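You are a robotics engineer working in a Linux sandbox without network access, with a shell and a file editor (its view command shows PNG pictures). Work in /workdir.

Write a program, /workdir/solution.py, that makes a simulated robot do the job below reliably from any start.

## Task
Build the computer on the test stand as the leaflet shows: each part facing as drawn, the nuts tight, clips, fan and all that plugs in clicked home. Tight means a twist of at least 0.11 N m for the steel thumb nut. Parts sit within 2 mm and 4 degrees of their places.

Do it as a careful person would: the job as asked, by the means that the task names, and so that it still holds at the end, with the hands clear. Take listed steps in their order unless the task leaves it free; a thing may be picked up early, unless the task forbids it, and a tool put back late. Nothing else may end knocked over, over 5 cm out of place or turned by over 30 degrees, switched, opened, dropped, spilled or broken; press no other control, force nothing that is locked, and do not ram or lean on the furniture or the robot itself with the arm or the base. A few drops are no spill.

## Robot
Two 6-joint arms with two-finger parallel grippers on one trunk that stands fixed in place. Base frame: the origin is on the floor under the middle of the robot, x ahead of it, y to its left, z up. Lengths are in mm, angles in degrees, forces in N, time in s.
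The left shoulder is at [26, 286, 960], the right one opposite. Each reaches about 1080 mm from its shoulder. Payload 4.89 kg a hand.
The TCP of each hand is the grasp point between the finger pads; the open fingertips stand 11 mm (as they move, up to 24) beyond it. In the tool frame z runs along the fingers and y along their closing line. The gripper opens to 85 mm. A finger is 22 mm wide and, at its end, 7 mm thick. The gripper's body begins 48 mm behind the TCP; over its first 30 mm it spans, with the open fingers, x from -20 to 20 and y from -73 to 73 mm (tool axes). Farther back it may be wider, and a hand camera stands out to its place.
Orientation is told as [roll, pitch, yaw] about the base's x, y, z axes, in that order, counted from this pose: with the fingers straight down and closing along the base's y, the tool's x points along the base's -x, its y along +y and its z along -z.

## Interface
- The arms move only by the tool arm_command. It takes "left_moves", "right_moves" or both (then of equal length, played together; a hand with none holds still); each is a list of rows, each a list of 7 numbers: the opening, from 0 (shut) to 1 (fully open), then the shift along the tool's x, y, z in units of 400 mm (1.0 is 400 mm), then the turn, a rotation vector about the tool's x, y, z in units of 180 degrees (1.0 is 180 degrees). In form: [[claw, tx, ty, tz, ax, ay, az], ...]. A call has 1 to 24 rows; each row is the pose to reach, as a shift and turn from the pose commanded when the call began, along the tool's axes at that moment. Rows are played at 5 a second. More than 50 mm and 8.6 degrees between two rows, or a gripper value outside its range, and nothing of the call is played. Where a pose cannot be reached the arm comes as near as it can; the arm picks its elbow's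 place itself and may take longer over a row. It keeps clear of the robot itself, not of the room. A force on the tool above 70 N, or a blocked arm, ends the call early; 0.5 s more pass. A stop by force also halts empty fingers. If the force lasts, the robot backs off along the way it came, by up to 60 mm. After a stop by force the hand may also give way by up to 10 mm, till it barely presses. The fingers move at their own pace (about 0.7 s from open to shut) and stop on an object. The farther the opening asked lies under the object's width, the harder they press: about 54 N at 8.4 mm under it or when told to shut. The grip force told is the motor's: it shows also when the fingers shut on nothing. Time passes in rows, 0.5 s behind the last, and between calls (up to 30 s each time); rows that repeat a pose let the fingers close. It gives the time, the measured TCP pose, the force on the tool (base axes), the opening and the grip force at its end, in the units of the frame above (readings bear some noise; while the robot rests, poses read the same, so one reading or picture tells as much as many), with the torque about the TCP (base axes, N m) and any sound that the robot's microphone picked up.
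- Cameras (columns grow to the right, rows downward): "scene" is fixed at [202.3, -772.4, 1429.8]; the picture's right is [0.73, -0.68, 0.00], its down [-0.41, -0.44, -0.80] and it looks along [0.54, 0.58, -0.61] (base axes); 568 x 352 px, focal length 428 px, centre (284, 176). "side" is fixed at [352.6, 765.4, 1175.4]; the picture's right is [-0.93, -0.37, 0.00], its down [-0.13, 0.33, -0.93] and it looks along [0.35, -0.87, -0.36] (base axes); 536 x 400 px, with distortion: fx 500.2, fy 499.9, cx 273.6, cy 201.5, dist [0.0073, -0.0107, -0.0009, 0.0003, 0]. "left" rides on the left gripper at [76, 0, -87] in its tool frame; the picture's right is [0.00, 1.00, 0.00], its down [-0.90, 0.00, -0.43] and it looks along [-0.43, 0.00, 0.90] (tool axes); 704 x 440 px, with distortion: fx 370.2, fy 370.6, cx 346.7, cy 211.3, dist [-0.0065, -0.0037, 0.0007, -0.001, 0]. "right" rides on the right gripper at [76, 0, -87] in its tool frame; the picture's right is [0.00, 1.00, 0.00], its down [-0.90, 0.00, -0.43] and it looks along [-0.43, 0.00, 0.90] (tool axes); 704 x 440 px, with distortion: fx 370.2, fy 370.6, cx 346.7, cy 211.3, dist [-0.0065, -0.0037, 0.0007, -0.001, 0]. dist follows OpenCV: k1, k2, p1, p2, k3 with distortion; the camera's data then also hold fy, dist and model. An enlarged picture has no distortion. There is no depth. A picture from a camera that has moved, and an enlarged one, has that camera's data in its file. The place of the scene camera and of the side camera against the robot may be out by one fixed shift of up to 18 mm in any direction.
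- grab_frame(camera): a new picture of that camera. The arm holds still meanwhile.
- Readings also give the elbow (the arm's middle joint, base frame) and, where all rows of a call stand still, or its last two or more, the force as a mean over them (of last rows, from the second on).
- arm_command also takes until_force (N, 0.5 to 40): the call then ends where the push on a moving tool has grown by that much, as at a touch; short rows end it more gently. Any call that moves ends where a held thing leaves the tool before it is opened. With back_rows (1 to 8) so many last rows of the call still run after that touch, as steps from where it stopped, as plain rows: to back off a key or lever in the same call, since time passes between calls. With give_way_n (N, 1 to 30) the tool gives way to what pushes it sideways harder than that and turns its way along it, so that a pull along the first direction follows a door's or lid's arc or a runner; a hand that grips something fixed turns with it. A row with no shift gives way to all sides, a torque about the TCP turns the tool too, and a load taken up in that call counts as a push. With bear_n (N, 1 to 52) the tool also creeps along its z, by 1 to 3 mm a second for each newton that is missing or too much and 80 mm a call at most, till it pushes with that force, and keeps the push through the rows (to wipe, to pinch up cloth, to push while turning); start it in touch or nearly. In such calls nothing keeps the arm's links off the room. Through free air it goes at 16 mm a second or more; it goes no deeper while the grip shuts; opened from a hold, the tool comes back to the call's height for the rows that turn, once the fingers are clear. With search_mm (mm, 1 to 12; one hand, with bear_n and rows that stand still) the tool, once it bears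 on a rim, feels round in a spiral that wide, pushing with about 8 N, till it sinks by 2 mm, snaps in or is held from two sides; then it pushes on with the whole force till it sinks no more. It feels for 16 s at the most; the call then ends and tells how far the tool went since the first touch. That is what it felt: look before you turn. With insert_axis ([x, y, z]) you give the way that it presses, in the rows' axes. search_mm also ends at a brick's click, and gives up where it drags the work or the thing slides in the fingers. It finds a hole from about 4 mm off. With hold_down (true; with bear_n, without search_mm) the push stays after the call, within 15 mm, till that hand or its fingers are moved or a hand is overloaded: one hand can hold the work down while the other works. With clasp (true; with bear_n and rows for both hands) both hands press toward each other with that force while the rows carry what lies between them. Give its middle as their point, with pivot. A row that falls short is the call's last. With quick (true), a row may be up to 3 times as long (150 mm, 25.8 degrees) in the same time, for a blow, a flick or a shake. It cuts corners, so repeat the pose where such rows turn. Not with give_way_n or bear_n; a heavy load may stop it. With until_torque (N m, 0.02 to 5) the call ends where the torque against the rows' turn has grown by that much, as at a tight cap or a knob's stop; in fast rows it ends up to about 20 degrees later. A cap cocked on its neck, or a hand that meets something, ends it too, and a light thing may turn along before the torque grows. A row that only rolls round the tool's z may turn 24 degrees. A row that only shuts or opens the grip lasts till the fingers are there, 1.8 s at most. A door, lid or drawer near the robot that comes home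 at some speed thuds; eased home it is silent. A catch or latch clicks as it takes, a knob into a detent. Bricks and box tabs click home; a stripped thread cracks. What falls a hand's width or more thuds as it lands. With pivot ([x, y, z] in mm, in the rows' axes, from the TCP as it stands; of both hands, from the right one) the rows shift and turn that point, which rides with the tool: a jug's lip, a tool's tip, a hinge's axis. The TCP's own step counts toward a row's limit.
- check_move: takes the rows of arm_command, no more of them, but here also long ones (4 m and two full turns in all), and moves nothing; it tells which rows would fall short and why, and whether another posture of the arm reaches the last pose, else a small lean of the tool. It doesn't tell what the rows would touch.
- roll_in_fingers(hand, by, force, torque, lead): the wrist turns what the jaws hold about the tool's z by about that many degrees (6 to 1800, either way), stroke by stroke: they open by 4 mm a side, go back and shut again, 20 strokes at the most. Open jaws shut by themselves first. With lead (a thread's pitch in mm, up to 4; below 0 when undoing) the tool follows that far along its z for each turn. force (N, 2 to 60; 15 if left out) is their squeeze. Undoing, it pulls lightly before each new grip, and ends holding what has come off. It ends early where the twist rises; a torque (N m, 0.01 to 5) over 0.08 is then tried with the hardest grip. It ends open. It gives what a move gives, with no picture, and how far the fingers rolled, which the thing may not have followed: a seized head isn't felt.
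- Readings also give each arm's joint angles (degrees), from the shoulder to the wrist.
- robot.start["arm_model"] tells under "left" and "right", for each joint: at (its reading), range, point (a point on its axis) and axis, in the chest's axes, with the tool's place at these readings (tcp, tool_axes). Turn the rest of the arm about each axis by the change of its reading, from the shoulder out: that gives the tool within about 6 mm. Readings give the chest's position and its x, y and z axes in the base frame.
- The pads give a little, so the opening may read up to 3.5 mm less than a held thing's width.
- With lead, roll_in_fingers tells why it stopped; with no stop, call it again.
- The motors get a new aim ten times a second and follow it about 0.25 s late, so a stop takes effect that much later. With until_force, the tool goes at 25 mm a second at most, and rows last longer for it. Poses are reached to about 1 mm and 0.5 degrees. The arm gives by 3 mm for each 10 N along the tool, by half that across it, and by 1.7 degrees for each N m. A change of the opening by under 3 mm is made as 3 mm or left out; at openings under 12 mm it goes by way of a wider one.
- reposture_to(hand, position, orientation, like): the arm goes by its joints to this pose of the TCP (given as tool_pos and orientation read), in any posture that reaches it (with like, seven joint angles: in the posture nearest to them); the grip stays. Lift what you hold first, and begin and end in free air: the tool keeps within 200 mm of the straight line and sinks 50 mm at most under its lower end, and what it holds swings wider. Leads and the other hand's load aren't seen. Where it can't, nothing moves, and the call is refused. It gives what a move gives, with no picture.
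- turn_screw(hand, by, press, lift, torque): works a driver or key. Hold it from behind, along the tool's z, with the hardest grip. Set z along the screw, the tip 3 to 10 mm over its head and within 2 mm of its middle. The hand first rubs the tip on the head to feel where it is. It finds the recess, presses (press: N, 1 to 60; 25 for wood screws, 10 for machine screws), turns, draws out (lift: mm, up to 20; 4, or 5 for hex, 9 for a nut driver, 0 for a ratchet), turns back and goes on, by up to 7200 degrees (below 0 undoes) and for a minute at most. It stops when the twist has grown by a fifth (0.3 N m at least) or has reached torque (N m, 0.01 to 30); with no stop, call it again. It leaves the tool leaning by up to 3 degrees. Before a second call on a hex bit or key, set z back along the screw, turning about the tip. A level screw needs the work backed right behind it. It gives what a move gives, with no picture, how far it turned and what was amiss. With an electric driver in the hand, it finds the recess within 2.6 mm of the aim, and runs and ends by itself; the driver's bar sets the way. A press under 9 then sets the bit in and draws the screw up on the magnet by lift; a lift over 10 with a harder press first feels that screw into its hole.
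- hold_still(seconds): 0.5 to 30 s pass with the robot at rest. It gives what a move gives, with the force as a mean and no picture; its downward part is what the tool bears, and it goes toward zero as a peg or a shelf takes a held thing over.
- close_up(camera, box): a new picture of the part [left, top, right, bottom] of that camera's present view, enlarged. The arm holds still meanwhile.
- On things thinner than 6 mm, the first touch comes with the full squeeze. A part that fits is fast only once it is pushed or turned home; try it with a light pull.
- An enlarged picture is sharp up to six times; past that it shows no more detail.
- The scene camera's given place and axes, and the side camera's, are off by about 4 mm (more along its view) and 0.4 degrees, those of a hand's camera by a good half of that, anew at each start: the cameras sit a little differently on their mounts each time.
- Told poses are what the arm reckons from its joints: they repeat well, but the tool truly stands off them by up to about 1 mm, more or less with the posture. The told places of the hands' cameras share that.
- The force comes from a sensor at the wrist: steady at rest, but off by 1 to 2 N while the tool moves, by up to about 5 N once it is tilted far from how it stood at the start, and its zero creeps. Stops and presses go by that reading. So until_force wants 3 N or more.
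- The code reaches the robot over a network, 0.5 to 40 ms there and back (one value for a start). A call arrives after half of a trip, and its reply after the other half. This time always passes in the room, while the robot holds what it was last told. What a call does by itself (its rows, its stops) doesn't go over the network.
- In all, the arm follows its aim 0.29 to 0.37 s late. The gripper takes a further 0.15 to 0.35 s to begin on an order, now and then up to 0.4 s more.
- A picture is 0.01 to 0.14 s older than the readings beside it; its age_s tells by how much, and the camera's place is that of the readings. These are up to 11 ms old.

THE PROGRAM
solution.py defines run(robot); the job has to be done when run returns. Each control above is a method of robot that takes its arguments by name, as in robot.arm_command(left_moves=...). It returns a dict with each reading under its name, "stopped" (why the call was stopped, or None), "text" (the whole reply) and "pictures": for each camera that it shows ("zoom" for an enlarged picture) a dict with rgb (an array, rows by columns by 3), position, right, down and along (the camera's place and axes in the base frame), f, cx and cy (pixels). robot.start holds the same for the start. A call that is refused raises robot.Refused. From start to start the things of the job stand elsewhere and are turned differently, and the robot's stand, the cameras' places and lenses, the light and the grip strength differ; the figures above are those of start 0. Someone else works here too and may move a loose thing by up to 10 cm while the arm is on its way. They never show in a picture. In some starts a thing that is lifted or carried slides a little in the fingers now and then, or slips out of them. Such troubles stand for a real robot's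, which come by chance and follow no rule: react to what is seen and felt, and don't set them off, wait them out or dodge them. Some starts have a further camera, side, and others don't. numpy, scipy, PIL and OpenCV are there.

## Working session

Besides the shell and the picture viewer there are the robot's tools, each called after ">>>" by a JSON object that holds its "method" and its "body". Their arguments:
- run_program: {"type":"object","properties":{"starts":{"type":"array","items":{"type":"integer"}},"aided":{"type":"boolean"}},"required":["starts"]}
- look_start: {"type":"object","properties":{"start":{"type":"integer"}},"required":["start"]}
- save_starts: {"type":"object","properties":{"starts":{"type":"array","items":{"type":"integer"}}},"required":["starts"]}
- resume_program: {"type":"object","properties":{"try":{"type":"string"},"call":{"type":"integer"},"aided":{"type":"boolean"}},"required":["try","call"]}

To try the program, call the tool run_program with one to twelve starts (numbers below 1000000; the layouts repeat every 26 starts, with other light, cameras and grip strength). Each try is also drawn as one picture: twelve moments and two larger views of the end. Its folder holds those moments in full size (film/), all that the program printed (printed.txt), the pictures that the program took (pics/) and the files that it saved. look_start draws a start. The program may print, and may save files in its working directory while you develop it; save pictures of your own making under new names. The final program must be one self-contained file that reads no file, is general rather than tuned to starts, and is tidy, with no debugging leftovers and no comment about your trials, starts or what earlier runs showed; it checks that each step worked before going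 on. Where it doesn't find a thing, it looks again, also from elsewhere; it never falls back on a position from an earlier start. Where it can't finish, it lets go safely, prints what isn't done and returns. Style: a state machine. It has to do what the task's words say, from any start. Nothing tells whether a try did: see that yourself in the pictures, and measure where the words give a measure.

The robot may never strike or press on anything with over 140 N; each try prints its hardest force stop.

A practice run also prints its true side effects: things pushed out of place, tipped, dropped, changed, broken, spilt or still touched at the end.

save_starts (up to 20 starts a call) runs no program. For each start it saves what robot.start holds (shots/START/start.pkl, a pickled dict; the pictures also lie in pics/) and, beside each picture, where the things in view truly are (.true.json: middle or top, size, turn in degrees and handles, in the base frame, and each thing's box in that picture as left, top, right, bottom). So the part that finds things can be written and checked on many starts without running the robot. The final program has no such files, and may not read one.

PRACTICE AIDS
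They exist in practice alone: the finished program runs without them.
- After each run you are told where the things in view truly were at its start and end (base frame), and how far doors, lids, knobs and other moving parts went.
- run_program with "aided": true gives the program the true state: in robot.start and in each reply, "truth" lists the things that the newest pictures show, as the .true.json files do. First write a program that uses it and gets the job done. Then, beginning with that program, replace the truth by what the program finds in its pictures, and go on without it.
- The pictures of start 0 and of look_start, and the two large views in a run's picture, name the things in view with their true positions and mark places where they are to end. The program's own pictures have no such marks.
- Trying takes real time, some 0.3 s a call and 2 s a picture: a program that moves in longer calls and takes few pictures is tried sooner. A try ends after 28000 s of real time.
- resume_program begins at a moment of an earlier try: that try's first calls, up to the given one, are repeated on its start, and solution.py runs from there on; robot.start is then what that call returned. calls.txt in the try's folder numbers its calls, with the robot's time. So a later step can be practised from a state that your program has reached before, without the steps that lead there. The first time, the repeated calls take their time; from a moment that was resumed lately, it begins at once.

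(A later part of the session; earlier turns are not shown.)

```bash
cd /workdir; cat src/m_plan.py
```

```text
# ----------------------------------------------------------------------------
# Planning: which hand takes a part, how, and by what way it comes to its seat.
# ----------------------------------------------------------------------------

MOST_TILT = 66.0
HOVER, LIFT = 5.0, 35.0
AWKWARD, DEAD_END = 26.0, 120.0
NUT_WIDTH, LEAST_HOLD = 16.0, 6.6
# What is up as a nut is turned over in stages: it is stood on its rim, and then let go leaning, so that it falls flat.
NUT_STAGES = [unit(vec(1, 0, -0.2)), unit(vec(1, 0, 1.3))]
TURNS = Rotation.random(900, random_state=1).as_matrix()


def fingertip_heights(tools, widths):
    """How high the lowest corner of the fingertips stands at each tool pose."""
    x, y, z, height = np.moveaxis(tools[..., 2, :], -1, 0)
    return height + z * fingertip_reach(widths) - 11 * np.abs(x) - (widths / 2 + 9) * np.abs(y)


class Site:
    """Poses at which one hand may take a part or let it go, with what each grasp costs at each of them.

    Reach is worked out for all grasps at once, room only for those that come into question.
    At a tight site the fingers may graze things, and the hand makes do with less room.
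    """

    def __init__(self, arm, grasps, poses, obstacles, floor, lift, retreat, tight=False):
        self.arm, self.grasps, self.obstacles, self.retreat = arm, grasps, obstacles, retreat
        self.finger_gap, self.body_gap, self.spread = (-0.4, 1.0, 7.0) if tight else (0.6, 4.0, 13.0)
        self.tools = poses @ grasps.tools[:, None]
        tilts = angle_between(self.tools[..., :3, 2], -EZ)
        usable = (tilts < MOST_TILT) & (fingertip_heights(self.tools, grasps.widths[:, None]) > floor + self.finger_gap)
        tools = self.tools[usable]
        ease = np.min([arm.kinematics.ease(t) for t in (tools, shifted(tools, EZ * lift), backed(tools, retreat))], 0)
        self.costs = np.full(tilts.shape, np.inf)
        self.costs[usable] = np.where(ease > JOINT_MARGIN, (tilts[usable] / 25) ** 2 + 12 / np.maximum(ease, 1), np.inf)
        self.checked = np.zeros(len(tilts), bool)

    def check(self, rows):
        """Add what lack of room costs these grasps."""
        rows = rows[~self.checked[rows]]
        self.checked[rows] = True
        for width in np.unique(self.grasps.widths[rows]):
            alike = rows[self.grasps.widths[rows] == width]
            row, column = np.nonzero(np.isfinite(self.costs[alike]))
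            if len(row):
                self.costs[alike[row], column] += self._room_costs(self.tools[alike[row], column], width)

    def _room_costs(self, tools, width):
        costs = np.full(len(tools), np.inf)
        narrow = Boxes.at(finger_spans(width + 4, width), tools).gaps(self.obstacles, 3)
        fits = narrow > self.finger_gap
        if fits.any():
            tools, narrow = tools[fits], narrow[fits]
            wide = Boxes.at(finger_spans(min(width + 13, FULL_OPENING)), tools).gaps(self.obstacles, 1)
            hand, kinematics = body_spans(min(width + self.spread, FULL_OPENING)), self.arm.kinematics
            body = Boxes.joined([boxes for t in (tools, backed(tools, self.retreat))
                                 for boxes in (Boxes.at(hand, t), link_boxes(kinematics, kinematics.solve(t)))]).gaps(self.obstacles, 12)
            cramped = 4 / np.maximum(narrow, 0.8) + 8 * np.maximum(0.8 - narrow, 0) + 1.5 * (wide < 0.5) + 3 * np.maximum(4 - body, 0)
            costs[fits] = np.where(body > self.body_gap, cramped + 12 / np.maximum(body, 1), np.inf)
        return costs

    def tool(self, row):
        return self.tools[row, self.costs[row].argmin()]


def cheapest_grasps(sites, count=1, limit=np.inf):
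    """The cheapest grasps that fit at all the sites, one of each group, as (cost, row)."""
    grasps, checked = sites[0].grasps, np.zeros(len(sites[0].checked), bool)
    chunk = max(24, 240 // max(site.costs.shape[1] for site in sites))
    while True:
        totals = grasps.costs + sum(site.costs.min(1) for site in sites)
        order = np.argsort(totals)[:np.sum(totals < limit)]
        sure = order[checked[order]]
        leaders = sure[np.sort(np.unique(grasps.groups[sure], return_index=True)[1])][:count]
        bound = totals[leaders[-1]] if len(leaders) == count else limit
        rows = order[~checked[order] & (totals[order] + 2.3 * len(sites) < bound)][:chunk]
        if not len(rows):
            return [(totals[row], row) for row in leaders]
        checked[rows] = True
        for site in sites:
            site.check(rows)
            rows = rows[np.isfinite(site.costs[rows].min(1))]


class Way:
    """A hand's way to a part or with it: the tool's pose at its end, the grasp, and what all that follows costs.

    seats tells that it ends in the part's seat; shift is by how much the fingertips then move the part, from behind or on_top.
    """

    def __init__(self, cost, arm, tool, grasp, seats=False, shift=None, on_top=False):
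        self.cost, self.arm, self.tool, self.grasp = cost, arm, tool, grasp
        self.seats, self.shift, self.on_top = seats, shift, on_top


def cheapest(ways):
    return min((way for way in ways if way), key=lambda way: way.cost, default=None)


class Planner:
    """Finds ways in a scene; when pressed, it makes do with less room."""

    def __init__(self, scene, arms):
        self.scene, self.arms = scene, arms
        self.pressed = False

    def other(self, arm):
        return self.arms[arm is self.arms[0]]

    def pick_site(self, arm, thing, placed=None, tight=False, rough=None):
        """Each grasp's cost at a thing where it lies, or at another place; what failed on it before costs more."""
        poses = thing.pose[None] if rough else thing.kind.equals(thing.pose if placed is None else placed)
        site = Site(arm, rough or thing.kind.grasps, poses, self.scene.obstacles([thing]), self.scene.level,
                    LIFT / 2 if tight else LIFT, APPROACH, tight)
        site.costs += self._failures(site, thing)
        return site

    @staticmethod
    def _failures(site, thing):
        """What likeness to the grasps that have failed on a thing costs at a site."""
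        misses = [distance(site.tools, tool) for tool in thing.failed_grasps]
        return sum(5 * np.exp(-(shift / 8) ** 2 - (turn / 25) ** 2) for shift, turn in misses)

    def seat_sites(self, thing, seat):
        """Each arm's site at a seat; they are tight if no hand has room there, or if the job is pressed."""
        sites = {arm: self.seat_site(arm, thing, seat, thing.kind.grasps) for arm in self.arms}
        if self.pressed or not any(cheapest_grasps([site]) for site in sites.values()):
            return {arm: self.seat_site(arm, thing, seat, thing.kind.grasps, True) for arm in self.arms}
        return sites

    def seat_site(self, arm, thing, seat, grasps, tight=False):
        kind, rise = thing.kind, thing.kind.entry + HOVER + 8
        turns = pose(rotation=yaws(48)) if kind is NUT else kind.symmetries
        return Site(arm, grasps, shifted(seat, kind.drop * EZ) @ turns, self.scene.obstacles([thing]),
                    seat[2, 3] - 45, rise - kind.drop, rise, tight)

    @staticmethod
    def _way(cost, site, row, thing):
        grasps = site.grasps
        return Way(cost, site.arm, site.tool(row), Grasp(thing, inverse(grasps.tools[row]), grasps.widths[row], grasps.exact))

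    def _direct(self, picks, seats, thing):
        best = None
        for pick in sorted(picks, key=lambda site: site.costs.min()):
            for cost, row in cheapest_grasps([pick, seats[pick.arm]], limit=best.cost if best else np.inf):
                best = self._way(cost, pick, row, thing)
        return best

    def _free_spots(self, thing, up):
        return self.scene.free_spots(thing, up, [arm.kinematics.base for arm in self.arms])

    def _way_aside(self, thing, tight=False, rough=None):
        picks = [self.pick_site(arm, thing, None, tight, rough) for arm in self.arms]
        ways = [self._way(cost, site, row, thing) for site in picks for cost, row in cheapest_grasps([site], 10)]
        ways.sort(key=lambda way: way.cost)
        return next((way for way in ways if self.way_down(way.arm, way.grasp, way.tool @ way.grasp.hold)), None)

    def way_aside(self, thing):
        """The best way to take a thing up in order to lay it on a free spot; if need be a tight or rough grasp, or a nudge."""
        way = self._way_aside(thing)
        if not (way and way.cost < AWKWARD):
            way = cheapest([way, self._way_aside(thing, True)])
        if thing.kind is BOARD or (way and way.cost < AWKWARD):
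            return way
        rough = rough_grasps(thing.kind.shape, thing.pose)
        if rough:
            rough.costs += 4 * len(thing.failed_grasps)
        return cheapest([way, rough and self._way_aside(thing, True, rough), self.way_to_nudge(thing)])

    @staticmethod
    def _next_stage(thing, lain):
        """For a nut that is not upright, what is to be up when it is let go next, in a list."""
        return [up for up in NUT_STAGES if thing.kind is NUT and up[2] > lain[2, 2] + 0.45][:1]

    def way_to_turn(self, thing):
        """The best way to take up a nut that is not upright, so that it can be turned by a stage."""
        ways = []
        for up, arm in itertools.product(self._next_stage(thing, thing.pose), self.arms):
            pick = self.pick_site(arm, thing)
            spots = shifted(self._free_spots(thing, up)[0].reshape(-1, SPOT_YAWS, 4, 4)[::9].reshape(-1, 4, 4), 3.5 * EZ)
            down = Site(arm, NUT.grasps, spots, self.scene.obstacles([thing]), self.scene.level, 20, 20)
            ways += [self._way(cost, pick, row, thing) for cost, row in cheapest_grasps([pick, down])]
        return cheapest(ways)

    def _free_shifts(self, thing):
        """The shifts over the bench in which a thing meets nothing, as (what they and the pick after them cost, shift).

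        Where the bench is free under it, the thing will lie flat afterwards.
        """
        shape, obstacles, flat = thing.kind.shape, self.scene.obstacles([thing]), levelled(thing.kind, thing.pose)
        flat = shifted(flat, (self.scene.level - apply(flat, shape.vertices)[:, 2].min()) * EZ)

        def room(placed, shifts):
            return Boxes.at(shape.hull, shifted(placed, shifts + 2 * EZ), 0).gaps(obstacles, 2)[0]

        ways = direction(heading(self.scene.stand.pose[:3, 0]) + np.arange(0, 360, 22.5))
        for shift in np.concatenate([span * ways for span in (12, 25, 50, 85, 130)]):
            inside = all(low < x < high for x, (low, high) in zip(self.scene.local(thing.centre + shift), FREE_BENCH[:2]))
            if inside and room(thing.pose, np.outer(np.linspace(0, 1, 16), shift)) > room(thing.pose, 0) - 1:
                placed = shifted(flat if room(flat, shift) > 0 else thing.pose, shift)
                picks = [self.pick_site(arm, thing, placed) for arm in self.arms]
                yield min([cost for site in picks for cost, _ in cheapest_grasps([site])] + [60]) + length(shift) / 20, shift

    def way_to_nudge(self, thing):
        """The best way to push or drag a thing, with shut fingertips, to where a hand gets at it more easily.

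        Fingertips may slide on a smooth top, so each failure makes dragging dearer.
        """
        foot = thing.centre * (1, 1, 0) + apply(thing.pose, thing.kind.shape.vertices)[:, 2].min() * EZ
        obstacles, ways = self.scene.obstacles([thing]), []
        shifts = sorted(self._free_shifts(thing), key=lambda choice: choice[0])
        for (onward, shift), on_top in itertools.product(shifts, (False, True)):
            basic = 6 + onward / 2 + 6 * on_top * len(thing.failed_grasps)
            if (on_top and length(shift) > 100) or (ways and basic + 4 + 2 * on_top > cheapest(ways).cost):
                continue
            frame = pose(foot, rot(EZ, heading(shift)))
            tips, stroke = nudges(thing.kind.shape, inverse(frame) @ thing.pose, on_top), shift + 4 * unit(shift)
            for arm in self.arms:
                sites = [Site(arm, tips, shifted(frame, share * stroke)[None], obstacles, foot[2], 0, 25, True)
                         for share in (0, 0.33, 0.67, 1)]
                sites[0].costs += 6 * self._failures(sites[0], thing)
                ways += [Way(basic + cost / 4, arm, sites[0].tool(row), None, shift=stroke, on_top=on_top)
                         for cost, row in cheapest_grasps(sites)]
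        return cheapest(ways)

    def way_to_seat(self, thing, seat):
        """The best way to take a thing up so that it reaches its seat, directly or by way of the other hand."""
        picks = [self.pick_site(arm, thing) for arm in self.arms]
        seats = self.seat_sites(thing, seat)
        best = self._direct(picks, seats, thing)
        if thing.kind in (BOARD, NUT) or (best and best.cost < AWKWARD):
            return best
        for pick in picks:
            givers = cheapest_grasps([pick], 70)
            takers = self._takers(seats[self.other(pick.arm)], thing) if givers else []
            for cost, row in givers:
                if not takers or (best and cost + takers[0][0] + 4 > best.cost):
                    break
                way = self._way(cost, pick, row, thing)
                meeting = self._handover(pick.arm, way.grasp, takers, best.cost - cost if best else np.inf)
                if meeting:
                    way.cost += meeting.cost
                    best = cheapest([best, way])
        return best

    def way_on(self, arm, seat):
        """Where a held thing goes next on its way to a seat: into it, to the other hand, or down for a better grasp."""
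        grasp = arm.grasp
        passable = grasp.exact and grasp.thing.kind not in (BOARD, NUT)
        way = self.way_in(arm, grasp, seat) if grasp.exact else None
        if passable and not (way and way.cost < AWKWARD):
            way = cheapest([way, self.way_over(arm, seat)])
        way = way or self.way_down(arm, grasp, grasp.thing.pose, seat)
        if passable and not (way and way.cost < DEAD_END):
            return self.way_over(arm, seat, and_back=True) or way
        return way

    def way_in(self, arm, grasp, seat):
        """The tool's pose at the seat for a grasp that is had already."""
        site = self.seat_site(arm, grasp.thing, seat, Grasps.single(inverse(grasp.hold), grasp.width), True)
        return cheapest(Way(cost, arm, shifted(site.tool(0), -grasp.thing.kind.drop * EZ), grasp, True)
                        for cost, _ in cheapest_grasps([site]))

    def _ways_down(self, arm, grasp, up):
        """For each yaw the best way to a free spot, as (way, the thing's pose there); fingers that stand out let it fall a little."""
        thing = grasp.thing
        spots, costs = self._free_spots(thing, up)
        if not len(spots):
            return []
        grounds = np.min(spots[:, 2, :3] @ thing.kind.shape.vertices.T, axis=1) + spots[:, 2, 3]
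        falls = np.maximum(grounds + 0.3 - fingertip_heights(spots @ inverse(grasp.hold), grasp.width), 0)
        site = Site(arm, Grasps.single(inverse(grasp.hold), grasp.width), shifted(spots, falls[:, None] * EZ),
                    self.scene.obstacles([thing]), self.scene.level, 20, 20, True)
        site.check(np.arange(1))
        costs = np.where(falls < 15, site.costs[0] + costs + falls, np.inf)
        best = costs.reshape(-1, SPOT_YAWS).argmin(0) * SPOT_YAWS + np.arange(SPOT_YAWS)
        return [(Way(costs[k], arm, site.tools[0, k], grasp), spots[k]) for k in best if np.isfinite(costs[k])]

    def way_down(self, arm, grasp, lain, seat=None):
        """The way to a free spot where a held thing will lie as it has lain, and from which it best gets to a seat.

        A nut that is not upright is turned by a stage, if its grasp allows that.
        """
        thing, up = grasp.thing, grasp.thing.kind.side_up(lain)
        ups = [up, lain[2, :3]] if grasp.exact and angle_between(up, lain[2, :3]) > 8 else [lain[2, :3], up]
        stage = self._next_stage(thing, lain)
        ways = next(filter(None, (self._ways_down(arm, grasp, side) for side in stage + ups)), [])
        if seat is not None and not stage:
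            seats = self.seat_sites(thing, seat)
            for way, spot in ways:
                picks = [self.pick_site(user, thing, spot) for user in self.arms]
                onward = self._direct(picks, seats, thing)
                way.cost += min(onward.cost, 60) if onward else DEAD_END + self._unhandiness(picks, spot, seat, thing)
        return cheapest(way for way, _ in ways)

    @staticmethod
    def _unhandiness(picks, placed, seat, thing):
        """For a thing with no direct way to its seat: how hard it is to take up, or for the board, how far it has yet to turn."""
        if thing.kind is BOARD:
            return distance(placed, seat)[1] / 4
        return min([cost for site in picks for cost, _ in cheapest_grasps([site])] + [DEAD_END])

    def way_over(self, giver, seat, and_back=False):
        """The other hand's way to take over what the giver holds, to fit it or to give it back in a better grasp.

        The way's tool pose fixes where the two hands meet.
        """
        thing = giver.grasp.thing
        takers = self._takers(self.seat_sites(thing, seat)[giver if and_back else self.other(giver)], thing)
        return self._handover(giver, giver.grasp, self._go_betweens(takers, thing) if and_back and takers else takers)

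    def _go_betweens(self, takers, thing):
        """Grasps from which one of the takers can take over, in the takers' form."""
        grasps = thing.kind.grasps
        order = np.argsort(grasps.costs)
        rows = order[np.unique(grasps.groups[order], return_index=True)[1]]
        tools, widths = grasps.tools[rows], grasps.widths[rows]
        onward = [cost + self._crowding(Grasp(thing, inverse(tool), width), tools, widths) for cost, tool, width in takers[:24:3]]
        return list(zip(grasps.costs[rows] + np.min(onward, 0), tools, widths))

    @staticmethod
    def _crowding(grasp, tools, widths):
        """What nearness to a hand in a grasp costs a second hand at tool poses in the thing's frame."""
        opened, costs = min(grasp.width + 14, FULL_OPENING), np.zeros(len(tools))
        first = Boxes.at(finger_spans(opened, grasp.width) + body_spans(opened), inverse(grasp.hold))
        for width in np.unique(widths):
            alike = widths == width
            gaps = Boxes.at(finger_spans(width + 14, width) + body_spans(width + 14), tools[alike]).gaps(first, 12)
            costs[alike] = np.where(gaps > 2.2, 16 / np.maximum(gaps, 1), np.inf)
        return costs

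    @staticmethod
    def _takers(site, thing):
        """Grasps that fit at a seat, as (cost, tool in the thing's frame, width), the cheapest first."""
        return [(cost, like @ site.grasps.tools[row], site.grasps.widths[row])
                for cost, row in cheapest_grasps([site], 240 // len(thing.kind.symmetries)) for like in thing.kind.symmetries]

    def _handover(self, giver, grasp, takers, limit=np.inf):
        if not takers:
            return None
        costs, tools, widths = map(np.array, zip(*takers))
        costs += self._crowding(grasp, tools, widths)
        for k in np.argsort(costs)[:4]:
            if costs[k] + 3 < limit:
                taking = Grasp(grasp.thing, inverse(tools[k]), widths[k])
                for cost, meeting in self._meeting(giver, grasp, taking):
                    return Way(costs[k] + cost, self.other(giver), meeting @ tools[k], taking)
        return None

    def _meeting(self, giver, giving, taking):
        """Yields (cost, pose of the thing) for places over the bench at which both hands can hold it."""
        taker, shape = self.other(giver), giving.thing.kind.shape
        hands = ((giver, inverse(giving.hold)), (taker, inverse(taking.hold)))
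        tilts = np.array([angle_between(TURNS @ tool[:3, 2], -EZ) for _, tool in hands])
        turns = np.argsort(tilts.max(0))[:160]
        places, place_costs = self.scene.meeting_places()
        poses = pose(places[:, None] - TURNS[turns] @ shape.centre, TURNS[turns]).reshape(-1, 4, 4)
        ease = np.min([arm.kinematics.ease(backed(poses @ tool, way)) for arm, tool in hands for way in (0, APPROACH + 10)], 0)
        costs = (place_costs[:, None] + (tilts.max(0)[turns] / 50) ** 2).ravel() + 25 / np.maximum(ease, 1)
        usable = np.flatnonzero(ease > 8)
        usable = usable[np.argsort(costs[usable])][:60]
        if not len(usable):
            return
        obstacles = self.scene.obstacles([giving.thing])
        postures = [arm.kinematics.solve(poses[usable] @ tool) for arm, tool in hands]
        apart = [arm.kinematics.solve(backed(poses[usable] @ tool, APPROACH + 10)) for arm, tool in hands]
        bodies = [giver.boxes(postures[0], giving.width + 14, giving), giver.boxes(apart[0], giving.width + 14),
                  taker.boxes(postures[1], taking.width + 14), taker.boxes(apart[1], taking.width + 14)]
        gaps = np.min([body.gaps(obstacles, 25) for body in bodies], 0)
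        for k in np.flatnonzero(gaps > 20):
            links = [link_boxes(arm.kinematics, q[k:k + 1]) for (arm, _), q in zip(hands, postures)]
            if min(links[0].gaps(taker.boxes(postures[1][k], 40), 25)[0], links[1].gaps(giver.boxes(postures[0][k], 40), 25)[0]) > 20:
                yield costs[usable[k]], poses[usable[k]]

    def _leaning_site(self, arm, thing, point, width, leans, sides, heights, count):
        """A site for fingertips over a point of a thing, leaning and shifted along their width, at many yaws.

        The pads always reach down to LEAST_HOLD over the point.
        """
        tools, costs = [], []
        for lean, side, height in itertools.product(leans, sides, heights):
            turn = rot(EY, lean) @ FINGERS_DOWN
            tips = vec(side + 5 * turn[0, 2], 0, height + 11 * abs(turn[2, 0]))
            across, _, beyond = (LEAST_HOLD * EZ - tips) @ turn
            if abs(across) < 11 and beyond < 0:
                tools.append(pose(tips - turn[:, 2] * fingertip_reach(width), turn))
                costs.append((side / 4) ** 2 + height / 2 + (lean / 20) ** 2)
        rows = np.arange(len(tools))
        grasps = Grasps(np.array(tools), np.full(len(rows), width), np.array(costs), rows)
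        site = Site(arm, grasps, pose(point, yaws(count)), self.scene.obstacles([thing]), point[2] - 1, 14, 14, True)
        for chunk in np.array_split(rows, math.ceil(len(rows) / 5)):
            site.check(chunk)
        return site

    def way_to_press(self, thing):
        """The best pose of shut fingers on the top of a thing that sits in its seat."""
        top = apply(thing.pose, EZ * thing.kind.shape.high[2])
        sites = [self._leaning_site(arm, thing, top, 0.0, range(-30, 31, 5), [0], [0], 24) for arm in self.arms]
        return cheapest(Way(cost, site.arm, site.tool(row), None) for site in sites for cost, row in cheapest_grasps([site]))

    def strokes(self, arm, nut):
        """The best arc over which a hand can turn a nut on its stud: (cost, tool at the arc's start, degrees)."""
        arcs = []
        for choices in (([0], [0], [2]), (range(-33, 34, 2), range(-9, 10, 3), (2, 3, 4))):
            site = self._leaning_site(arm, nut, nut.pose[:3, 3], NUT_WIDTH, *choices, 72)
            for stroke in (10, 15, 20, 30, 40, 60, 90, 135, 180, 270):
                worst = np.max([np.roll(site.costs, k, 1) for k in range(stroke // 5 + 1)], 0) + site.grasps.costs[:, None]
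                arcs.append((worst.min() + 300 / stroke, site.tools.reshape(-1, 4, 4)[worst.argmin()], stroke))
            if min(arc[0] for arc in arcs) < 12:
                break
        return min(arcs, key=lambda arc: arc[0])
```

```bash
cd /workdir; cat src/n_crew.py src/i_scene.py
```

```text
# ----------------------------------------------------------------------------
# Both arms in the scene: getting about and looking.
# ----------------------------------------------------------------------------

# Changes to a wished view's tilt, azimuth and range, the smallest first.
WISH_CHANGES = sorted(itertools.product((0, 14, -14, 27, 40), (0, 20, -20, 40, -40, 65, -65, 95, -95), (0, 70, 160, 300)),
                      key=lambda change: abs(change[0]) / 14 + abs(change[1]) / 30 + change[2] / 70)
SURVEY_PLACES = [(x, y) for k, x in enumerate(range(-450, 451, 150)) for y in (-175, -5, 165)[::1 - 2 * (k % 2)]
                 if y < 100 or abs(x) > 160]
SIGHT_RADIUS = 125.0
VIEW_GAP, VIEW_HEIGHT = 18.0, 48.0


def look_for_stand(arms, swings):
    """Draw both arms back and find the stand from high above.  Gives its rough pose, or None."""
    def swing(arm, angle):
        arm.arrive(arm.kinematics.forward(postures_between(arm.kinematics, arm.posture, home_posture(angle))), FULL_OPENING)

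    views = []
    for arm in arms:
        swing(arm, HOME_SWING)
    for arm in arms:
        own = []
        for angle in swings:
            swing(arm, angle)
            own.append(arm.look())
        swing(arm, HOME_SWING)
        arm.gain[:] = 1.25 * bench_gain(own)
        views += own
    return find_stand(views)


class Lookout:
    """Moves the arms through free air, one at a time, and finds things with their cameras."""

    def __init__(self, arms, scene):
        self.arms, self.scene, self.planner = arms, scene, Planner(scene, arms)
        self.other = self.planner.other

    def nearest_arm(self, point):
        return min(self.arms, key=lambda arm: length(arm.kinematics.base - point) + 1e4 * bool(arm.grasp))

    def _in_the_way(self, arm):
        other = self.other(arm)
        return Boxes.joined([self.scene.obstacles(), other.boxes(other.posture, other.opening, other.grasp)])

    def _fly(self, arm, goal, opening):
        rows = find_route(arm, goal, arm.opening if opening is None else opening, self._in_the_way(arm), self.scene.level)
        if rows:
            later = arm.asked if opening is None else opening
            arm.arrive(rows, np.where(np.arange(len(rows)) < len(rows) // 2, min(arm.asked, later), later))
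        return bool(rows)

    def park(self, arm):
        """Send an empty hand home."""
        home = arm.kinematics.forward(home_posture())
        if not arm.grasp and distance(arm.aim, home)[0] > 20:
            self._fly(arm, home, FULL_OPENING)

    def travel(self, arm, goal, opening=None):
        """Bring a hand to a pose, with the other arm out of its way."""
        self.park(self.other(arm))
        if not self._fly(arm, goal, opening):
            raise Trouble(f"there is no clear way for the {arm.name} arm")

    def observe(self, arm, point, half, wish, targets=None, but=None):
        """A picture of a point from as near a wished (tilt, azimuth, range) as reach and a clear sight allow, or None."""
        other = self.other(arm)
        self.park(other)
        eyes = [eye_at(point, *vec(*wish) + change) for change in WISH_CHANGES if wish[0] + change[0] < 72]
        screens = Boxes.joined([other.boxes(other.posture, other.opening)]
                               + [thing.boxes() for thing in self.scene.things if thing is not but and not thing.held])
        obstacles = Boxes.joined([self._in_the_way(arm), Boxes.at([(*BENCH_AREA, (0, VIEW_HEIGHT - VIEW_GAP))], self.scene.stand.pose)])

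        @functools.cache
        def hidden(k):
            return np.mean(sight_lines(eyes[k], [point] if targets is None else targets).gaps(screens, 1) < 0)

        def roomy_viewpoints():
            for least, most in ((-1, 0.15), (0.15, 0.6), (0.6, 1)):
                for k, eye in enumerate(eyes):
                    tools = viewpoints(arm, eye, point)[:8] if least < hidden(k) <= most else []
                    if len(tools):
                        yield from tools[arm.boxes(arm.kinematics.solve(tools), FULL_OPENING).gaps(obstacles, VIEW_GAP) >= VIEW_GAP][:2]

        for tool in itertools.islice(roomy_viewpoints(), 10):
            if self._fly(arm, tool, FULL_OPENING):
                return arm.look(point, half)
        return None

    def calibrate_cameras(self):
        """Find each camera's mount and colour balance, and with them the exact poses of stand and leaflet."""
        stand, found = self.scene.stand, []
        for arm in self.arms:
            self.park(self.other(arm))
            pad_views = []
            for opening in (70, 25):
                arm.set_opening(opening)
                pad_views.append(arm.look(apply(arm.pose, 5 * EZ), max(22, 0.42 * opening)))
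            middle = stand.pose[:3, 3] + 10 * EZ
            toward = heading(arm.kinematics.base - middle)
            views = [self.observe(arm, middle, None, (32, toward + turn, 300), but=stand) for turn in (-65, 0, 65)]
            views = [view for view in views if view]
            if not views:
                raise Trouble(f"the {arm.name} camera cannot get a view of the stand")
            arm.gain[:] = bench_gain(views, stand.pose)
            for view in views:
                view.gain = arm.gain
            rough = fit_shape(STAND.shape, stand.pose, views, 30, finest=4)
            found.append((calibrate(arm, pad_views, views, rough, (8, 5, 3, 2, 1.2, 0.8)), views))
        ranges = [np.mean([length(view.position - middle) for view in views]) for _, views in found]
        mean = blend(found[0][0], found[1][0], ranges[0] ** 4 / (ranges[0] ** 4 + ranges[1] ** 4))
        stand.pose = pose(mean[:3, 3], rot(EZ, heading(mean[:3, 0])))
        self.scene.fit_leaflet(found[0][1] + found[1][1])

    def sweep(self, places, tilt, turn, range_mm):
        """Pictures of places, from a side that is turned from the robot's, as sights for Scene.discover."""
        sights = []
        for place in sorted(places, key=lambda place: self.nearest_arm(place).name):
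            arm = self.nearest_arm(place)
            view = self.observe(arm, place, None, (tilt, heading(arm.kinematics.base - place) + turn, range_mm), [place + 45 * EZ])
            if view:
                sights.append((view, place, SIGHT_RADIUS * range_mm / 255))
        return sights

    def survey(self, tilt, turn, shift):
        """Sights of the whole bench."""
        return self.sweep(apply(self.scene.stand.pose, [(x + shift, y, 6) for x, y in SURVEY_PLACES]), tilt, turn, 255)

    def close_views(self, thing):
        """Two enlarged pictures of a thing; a lying clip is seen from one of its ends."""
        arm, shape = self.nearest_arm(thing.centre), thing.kind.shape
        toward = arm.kinematics.base - thing.centre
        tilt, azimuth, apart = 28, heading(toward), 55
        if thing.kind is CLIP and abs(thing.pose[2, 2]) < 0.7:
            tilt, azimuth, apart = 45, heading(thing.pose[:3, 2] * np.sign(thing.pose[:3, 2] @ toward)), 28
        corners = apply(thing.pose, shape.corners)
        targets = 0.8 * corners[np.argsort(corners[:, 2])[4:]] + 0.2 * thing.centre + 3 * EZ
        views = [self.observe(arm, thing.centre, shape.radius + 30, (tilt, azimuth + turn, 190 + 0.6 * shape.radius), targets, thing)
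                 for turn in (-apart, apart)]
        return [view for view in views if view]

    def locate(self, thing, least):
        """Find a loose thing exactly, and those of its near neighbours that show well.  Tells whether it is there."""
        views = self.close_views(thing)
        if not views or not self.scene.relocate(thing, views, least):
            return False
        for other in self.scene.near(thing.centre, thing.kind.shape.radius + 15, thing):
            beside = other.loose and not other.exact and other.boxes().gaps(thing.boxes(), 22)[0] < 22
            if beside and len(best_views(views, other.centre)) > 1:
                self.scene.relocate(other, views, 0.6)
        return True

    def register(self, view, base, point, held=()):
        """Correct a view's place by the stand or the board as it shows round a point.  Gives the correction."""
        radius = 75 if base.kind is BOARD else 200
        others = list(held) + [thing.body for thing in self.scene.near(point, radius, base) if thing.kind.grips]
        seen = fit_shape(base.kind.shape, base.pose, [view], 3, (base.pose, stiffness(1.5, 0.4)), others, (point, radius))
        correction = base.pose @ inverse(seen)
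        view.camera, view.blockers = correction @ view.camera, [(shape, correction @ placed) for shape, placed in view.blockers]
        return correction


# ----------------------------------------------------------------------------
# The scene: what is where.
# ----------------------------------------------------------------------------

# Boxes in the stand's frame: the benches, the walls, the leaflet's prop, the side table and the neighbours' work on either side.
KEEP_OUT = [((-2000, 2000), (-262, 600), (-740, 0)), ((-2000, 2000), (322, 600), (0, 1200)), ((1165, 1400), (-1500, 600), (0, 1200)),
            ((470, 1170), (-1500, -262), (-740, 0)), ((670, 900), (-800, -500), (0, 80)),
            ((-215, 205), (160, 330), (0, 55)), ((-215, 205), (215, 330), (0, 150)),
            ((-1200, -535), (-230, 330), (0, 55)), ((-1200, -600), (120, 330), (0, 280)),
            ((-1250, -690), (-190, 330), (0, 420)), ((575, 1200), (-330, 100), (0, 45))]
BENCH_AREA = ((-530, 580), (-275, 300))
FREE_BENCH = ((-452, 462), (-240, 280), (0, 0))
SPOT_YAWS = 12
USUAL_BENCH_HEIGHT = 740.0
CERTAIN, SURE, LIKELY, POSSIBLE = 0.75, 0.42, 0.28, 0.2
# The share of its edges that close views confirm of a thing that is really there.
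CRISP = 0.46


class Thing:
    """A thing that was found; seat is its place once it is fitted, and stuck tells that no hand got at it."""

    def __init__(self, kind, placed, score=1.0):
        self.kind, self.pose, self.score = kind, placed, score
        self.seat, self.held, self.exact, self.stuck = None, False, False, False
        self.failed_grasps = []

    @property
    def centre(self):
        return apply(self.pose, self.kind.shape.centre)

    @property
    def body(self):
        return self.kind.shape, self.pose

    @property
    def loose(self):
        return bool(self.kind.grips) and self.seat is None and not self.held

    @property
    def movable(self):
        return self.loose and not self.stuck

    def boxes(self):
        return Boxes.at(self.kind.shape.hull, self.pose)


class Scene:
    """All that is known to be on the bench or in a hand, and the places at which a sighting proved false."""

    def __init__(self, stand):
        self.stand, self.leaflet = Thing(STAND, stand), Thing(LEAFLET, stand @ LEAFLET_BY_STAND)
        self.things = [self.stand, self.leaflet]
        self.false_sightings = []

    @property
    def level(self):
        return self.stand.pose[2, 3]

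    def local(self, points):
        return apply(inverse(self.stand.pose), points)

    def of_kind(self, kind):
        return [thing for thing in self.things if thing.kind is kind]

    def missing(self, kind, score=0.0):
        """How many of a kind are not known with at least that score."""
        return kind.count - sum(thing.score >= score for thing in self.of_kind(kind))

    def near(self, point, gap, but=None):
        """The things, not in a hand, that may come within a gap of a point."""
        return [thing for thing in self.things
                if thing is not but and not thing.held and length(thing.centre - point) < gap + thing.kind.shape.radius]

    def obstacles(self, but=()):
        return Boxes.joined([Boxes.at(KEEP_OUT, self.stand.pose)] + [t.boxes() for t in self.things if t not in but and not t.held])

    def occluders(self, kind, placed, but=None):
        return [thing.body for thing in self.near(apply(placed, kind.shape.centre), kind.shape.radius + 15, but)]

    def plausible(self, kind, placed, but=None):
        """Whether a pose is on the bench or on something, and sunk neither into it nor into another thing."""
        centre = apply(placed, kind.shape.centre)
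        lowest = apply(placed, kind.shape.vertices)[:, 2].min() - self.level
        if not (self.on_bench(centre) and -5 < lowest < 85):
            return False
        near = self.near(centre, kind.shape.radius + 10, but)
        boxes = Boxes.at(kind.shape.hull, placed, 0)
        if lowest > 23 and all(thing is self.leaflet or boxes.gaps(thing.boxes(), 9)[0] >= 9 for thing in near):
            return False
        on_leaflet = apply(inverse(self.leaflet.pose), centre)
        if abs(on_leaflet[0]) < 205 and on_leaflet[2] < 1:
            return False
        points = apply(placed, kind.shape.inside) + 2.5 * EZ * bool(kind.grips)
        rivals = [thing for thing in near if kind in FIXTURES or thing.kind not in FIXTURES + [PEDESTAL]]
        return all(thing.kind.shape.holds(apply(inverse(thing.pose), points)).mean() < 0.15 for thing in rivals)

    def loose_in(self, boxes, but=None):
        """The loose things that reach into boxes, the highest first."""
        return sorted((thing for thing in self.things if thing.movable and thing is not but and thing.boxes().gaps(boxes, 1)[0] < 0),
                      key=lambda thing: -thing.centre[2])

    def lying_on(self, thing):
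        """The loose thing that would be lifted along with this one, if any."""
        def overlap(lifted, still):
            return -Boxes.at(lifted.kind.shape.hull, shifted(lifted.pose, EZ * vec(4, 9, 16)[:, None]), 0).gaps(still.boxes(), 1)[0]

        near = [other for other in self.near(thing.centre, thing.kind.shape.radius, thing) if other.movable]
        return next((other for other in near if overlap(thing, other) > max(1.5, overlap(other, thing) + 0.5)), None)

    def free_spots(self, thing, up, shoulders):
        """Poses, in rounds of SPOT_YAWS, in which a thing can lie with a direction of its own up, and their costs.

        Spots cost more where only one arm reaches them, and near the bench's edge for what may roll.
        """
        attitude = thing.kind.shape.resting(up)
        places, costs = self._places_on_rest(thing) if thing.kind is BOARD else self._free_places(thing, attitude)
        costs += sum(np.maximum(length((places - shoulder)[:, :2]) - 860, 0) / 12 for shoulder in shoulders)
        if thing.kind.turns == ROUND and abs(up[2]) < 0.5:
            costs += np.maximum(FREE_BENCH[1][0] + 50 - self.local(places)[:, 1], 0) / 8
        best = []
        for k in np.argsort(costs)[:np.isfinite(costs).sum()]:
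            if len(best) < 50 and np.sum(length(places[best] - places[k]) < 70) < (50 if thing.kind is BOARD else 8):
                best.append(k)
        spots = pose(places[best, None], self.stand.pose[:3, :3] @ yaws(SPOT_YAWS)) @ attitude
        spots, costs = spots.reshape(-1, 4, 4), np.repeat(costs[best], SPOT_YAWS)
        if thing.kind is BOARD:
            around = [Boxes.at(KEEP_OUT[1:], self.stand.pose)] + [t.boxes() for t in self.things if t.kind not in (BOARD, REST)]
            gaps = Boxes.at(BOARD.shape.hull[:2], spots).gaps(Boxes.joined(around), 6)
            costs += np.where(gaps > 1, 6 / np.maximum(gaps, 1), np.inf)
        return spots, costs

    def _places_on_rest(self, board):
        """Points on the board's rest, which is under where the board has lain unless it was seen, and their costs."""
        middle = next((rest.centre for rest in self.of_kind(REST)), board.centre)
        shifts = np.array([(x, y, 0) for x in range(-45, 46, 15) for y in range(-45, 46, 15)])
        return middle * (1, 1, 0) + (self.level + REST.shape.high[2]) * EZ + shifts, length(shifts) / 25

    def _free_places(self, thing, attitude):
        """Points on the bench, the rack and the block, and their costs by the room that they leave round a thing."""
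        radius = length(apply(attitude, thing.kind.shape.vertices)[:, :2]).max()
        places, rooms = [], []
        for ground in [None] + [holder for holder in self.things if holder.kind in (RACK, BLOCK)]:
            xs, ys, (_, top) = ground.kind.shape.spans[0] if ground else FREE_BENCH
            axes = [np.linspace(low + 0.8 * radius + 6, high - 0.8 * radius - 6, int((high - low) / 15)) for low, high in (xs, ys)]
            grid = apply((ground or self.stand).pose, list(itertools.product(*axes, [top])))
            around = [Boxes.at(KEEP_OUT[1:], self.stand.pose)] + [t.boxes() for t in self.things if t not in (thing, ground)]
            if ground and radius < 20:
                around.append(Boxes.at(ground.kind.shape.spans[1:], ground.pose))
            if not ground or 1.6 * radius + 12 < min(np.ptp(xs), np.ptp(ys)):
                places.append(grid)
                rooms.append(Boxes.at([((0, 0), (0, 0), (-top, 60))], pose(grid)).gaps(Boxes.joined(around), radius + 32) - radius)
        places, rooms = np.concatenate(places), np.concatenate(rooms)
        where_it_lay = length((places - thing.centre)[:, :2]) < 50
        costs = 80 / np.maximum(rooms, 1) + length(places - self.stand.pose[:3, 3]) / 200 + 20 * where_it_lay
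        return places, np.where(rooms > 3, costs, np.inf)

    def meeting_places(self):
        """Points at which two hands may meet, and their costs: low over the bench and far from its edge is best."""
        places = np.array(list(itertools.product((-400, -290, -190, 0, 190, 290, 400), (-330, -195, -135, -70), (75, 125, 190))))
        costs = places[:, 2] / 60 + (np.maximum(-places[:, 1] - 110, 0) / 70) ** 2 + (places[:, 0] == 0)
        return apply(self.stand.pose, places), costs

    def covered(self, point, view):
        """Whether a view shows known parts round a point: they hide it, or their colours are what is seen there."""
        pixels, distances = view.project(point + 4.5 * direction(np.arange(0, 360, 60)))
        depth, owner, colour, normal = trace([thing.body for thing in self.near(point, 10) if thing.kind.grips], view, pixels)
        explained = colour_match(view.sample(pixels), expected_features(colour, normal)) > 0.55
        return np.mean((owner >= 0) & (explained | (depth < distances - 3))) > 0.6

    def on_bench(self, points):
        x, y, _ = np.moveaxis(self.local(points), -1, 0)
        return (BENCH_AREA[0][0] < x) & (x < BENCH_AREA[0][1]) & (BENCH_AREA[1][0] < y) & (y < BENCH_AREA[1][1])

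    def shows(self, view, points):
        """Which points are on the bench and not hidden from a view by the leaflet."""
        eye, ends = (apply(inverse(self.leaflet.pose), place) for place in (view.position, points))
        crossing = eye + (ends - eye) * eye[2] / (eye[2] - ends[..., 2:])
        hidden = (eye[2] * ends[..., 2] < 0) & (np.abs(crossing[..., 0]) < 208) & (crossing[..., 1] > 10)
        return self.on_bench(points) & ~hidden

    def _candidates(self, kinds, sights, all_ups):
        """Template matches on the bench and, for what may have fallen, on the mainboard."""
        found = candidates(kinds, sights, all_ups, self.shows)
        for board in self.of_kind(BOARD) * all_ups:
            radius = BOARD.shape.radius
            raised = [(view, apply(board.pose, 2 * EZ), radius)
                      for view, middle, reach in sights if length(middle - board.centre) < reach + radius]
            on_board = candidates([kind for kind in kinds if kind in PARTS[1:]], raised, True,
                                  lambda view, points: np.all(np.abs(apply(inverse(board.pose), points)) < BOARD.shape.high + 5, -1))
            found = {kind: matches + on_board.get(kind, []) for kind, matches in found.items()}
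        return found

    def _comb(self, kind, sights):
        """The best find, if any, of a thing that may lean on others or lie on top of them, in sights of one place."""
        views, (_, middle, radius) = [view for view, _, _ in sights], sights[0]
        for view in views:
            view.discount([thing.body for thing in self.things if thing.kind.grips and not thing.held])
        ground, apart = middle * (1, 1, 0) + self.level * EZ, max(0.3 * kind.shape.radius, 9)
        false, tried, best = [place for false_kind, place in self.false_sightings if false_kind is kind], [], (POSSIBLE, None)
        for _, start, _ in leaning_candidates(kind, views, ground, radius, range(0, 72, 4 * kind.cell + 2), self.shows):
            centre = apply(start, kind.shape.centre)
            if sum(length(centre - place) < apart for place in tried) < 6:
                tried.append(centre)
                score, placed = refine(kind, start, views, self.occluders(kind, start), 2.5 * kind.cell + 2)
                refuted = any(length(apply(placed, kind.shape.centre) - place) < 6 for place in false)
                if score > best[0] and not refuted and self.plausible(kind, placed):
                    best = score, placed
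            if len(tried) == 40 or best[0] > CERTAIN:
                break
        return [] if best[1] is None else [Thing(kind, best[1], best[0])]

    def discover(self, sights, kinds, all_ups=False, lost=None):
        """Look in the sights for the things of these kinds that are not known for sure, and hardest for a lost kind."""
        views, kinds = [view for view, _, _ in sights], [kind for kind in kinds if self.missing(kind, SURE) > 0]
        for kind, matches in self._candidates(kinds, sights, all_ups).items():
            wanted, apart = self.missing(kind, SURE), max(0.3 * kind.shape.radius, 9)
            known = [thing.centre for thing in self.of_kind(kind) if thing.score >= SURE and not thing.held]
            known += [place for false_kind, place in self.false_sightings if false_kind is kind]
            found, tried = [thing for thing in self.of_kind(kind) if thing.score < SURE], []
            self.things = [thing for thing in self.things if thing not in found]
            if kind is lost and kind.grips and sights:
                found += self._comb(kind, sights)
            matches.sort(key=lambda match: -match[0] * kind.likelihood(match[1])
                         * (0.4 if self.covered(apply(match[1], kind.shape.centre), match[2]) else 1))
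            for _, start, view in matches:
                centre = apply(start, kind.shape.centre)
                sure = [thing.centre for thing in found if thing.score >= SURE]
                if len(sure) >= wanted or len(tried) >= 3 * wanted + (16 if all_ups else 6):
                    break
                if any(length((centre - place)[:2]) < apart for place in known + sure):
                    continue
                if any(shift < 4 and turn < 15 for shift, turn in (distance(start, other) for other in tried)):
                    continue
                tried.append(start)
                chosen = [view] + best_views([v for v in views if v is not view], centre, 2 + 2 * (kind.cell > 2))
                score, placed = refine(kind, start, chosen, self.occluders(kind, start), 2.5 * kind.cell + 2)
                score *= 0.6 if kind.cell == 1 and self.covered(centre, view) else 1
                if score > POSSIBLE and self.plausible(kind, placed):
                    found.append(Thing(kind, placed, score))
            for thing in sorted(found, key=lambda thing: -thing.score):
                twin = any(other.loose and length((other.centre - thing.centre)[:2]) < apart for other in self.of_kind(kind))
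                if self.missing(kind) > 0 and not twin and self.plausible(kind, thing.pose):
                    thing.pose = nut_way_round(thing.pose, EZ) if kind is NUT else thing.pose
                    self.things.append(thing)

    def relocate(self, thing, views, least):
        """Fit a loose thing exactly to close views.  Tells whether it is there, with at least that share of its edges."""
        kind, others = thing.kind, self.occluders(thing.kind, thing.pose, thing)

        def fitted(start, reach, thorough):
            score, placed = refine(kind, start, views, others, reach, thorough)
            return score * self.plausible(kind, placed, thing), placed

        best = fitted(thing.pose, 7, True)
        if best[0] < 0.55:
            ground = thing.centre * (1, 1, 0) + EZ * max(apply(thing.pose, kind.shape.vertices)[:, 2].min(), self.level)
            matches = candidates([kind], [(view, ground, 12 + 0.5 * kind.shape.radius) for view in views], True)[kind]
            starts = [start for _, start, _ in matches[:4]] + [shifted(thing.pose, rise * EZ) for rise in (7, -7)]
            starts += look_alikes(kind, best[1])
            starts += [shifted(best[1], way * (2 + 2 * kind.cell) * axis) for axis in best[1][:3, :3].T for way in (1, -1)]
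            starts += [spun(kind, best[1], rot(axis, lean))
                       for axis in (EX, EY, EZ) for lean in (18, -18) if abs(best[1][2, :3] @ axis) < 0.8]
            tries = [fitted(start, 2.5 * kind.cell + 2, False) for start in starts]
            for _, start in sorted(tries, key=lambda result: -result[0])[:2]:
                best = max(best, fitted(start, 2, True), key=lambda result: result[0])
        score, placed = best
        if kind in (STICK, COOLER) and placed[2, 2] > 0.96 and abs(placed[2, 3] - self.level) < 9:
            flat_score, flat = fit_flat(kind, placed, self.level, views, others)
            placed = flat if 1.2 * flat_score > score and self.plausible(kind, flat, thing) else placed
        edges = kind.faint * edge_quality(kind.shape, placed, views, others, budget=200, tolerance=0.5)[0]
        if score < POSSIBLE or edges < least:
            return False
        thing.score, thing.exact = max(score, SURE) if edges >= CRISP else LIKELY, True
        if kind is NUT:
            placed = nut_way_round(placed, thing.pose[:3, 2] + 0.1 * EZ)
        thing.pose = clip_way_round(placed, views) if kind is CLIP else placed
        return True

    def unstick(self):
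        """Something has been taken away, so each thing deserves a new try."""
        for thing in self.things:
            thing.stuck = False

    def nearest_loose(self, thing):
        """The loose thing that lies nearest to a thing, if it is within a hand's width."""
        gaps = {other: other.boxes().gaps(thing.boxes(), 40)[0] for other in self.things if other.movable and other is not thing}
        return min((other for other in gaps if gaps[other] < 40), key=gaps.get, default=None)

    def find_pedestal(self, sights):
        """The processor's pedestal is under it if that lies high with nothing else to bear it; else it shows."""
        for processor in self.of_kind(PROCESSOR):
            under = pose(processor.centre * (1, 1, 0) + self.level * EZ, rot(EZ, heading(processor.pose[:3, 0])))
            if processor.pose[2, 3] > self.level + 8 and self.plausible(PEDESTAL, under, processor):
                self.things.append(Thing(PEDESTAL, under))
        self.discover(sights, [PEDESTAL])

    def fit_leaflet(self, views):
        start = self.stand.pose @ LEAFLET_BY_STAND
        prior = start, stiffness((15, 5, 0.3), (0.3, 0.2, 2), self.stand.pose)
        self.leaflet.pose = fit_shape(LEAFLET.shape, start, views, 16, prior, budget=100, finest=2)


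def find_stand(views):
    """The stand's pose in pictures from high above, or None."""
    sights = [(view, view.on_level(view.centre, USUAL_BENCH_HEIGHT), 420) for view in views]
    results = []
    for _, start, view in candidates([STAND], sights)[STAND][:5]:
        chosen = [view] + best_views([v for v in views if v is not view], start[:3, 3], 2)
        placed = fit_shape(STAND.shape, start, chosen, 16, (start, stiffness(30, (0.3, 0.3, 10))), budget=200, finest=3)
        results.append((judge(STAND, placed, chosen, ()), placed))
    score, placed = max(results, key=lambda result: result[0], default=(0, None))
    return placed if score > POSSIBLE else None


def bench_gain(views, stand=None):
    """The gains that make the commonest greyish colour, round the stand if that is known, the bench's grey."""
    places = [(x, y, 0) for x in range(-400, 400, 12) for y in range(-240, 110, 12) if x < -135 or y < -125]
    colours = []
    for view in views:
        pixels = np.mgrid[:view.width:9, :view.height:9].reshape(2, -1).T if stand is None else view.project(apply(stand, places))[0]
        pixels = pixels[view.holds(pixels) & ~view.behind_fingers(pixels)].astype(int)
        colours.append(cv2.blur(view.rgb, (5, 5))[pixels[:, 1], pixels[:, 0]])
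    colours = np.concatenate(colours).astype(float)
    colours = colours[::1 + len(colours) // 800]
    features = colour_features(colours) * (0.4, 1, 1)
    alike = length(features[:, None] - features) < 0.05
    greyish = length(features[:, 1:]) < 0.3
    return np.float32(BENCH / np.median(colours[alike[(alike.sum(1) * greyish).argmax()]], axis=0))
```

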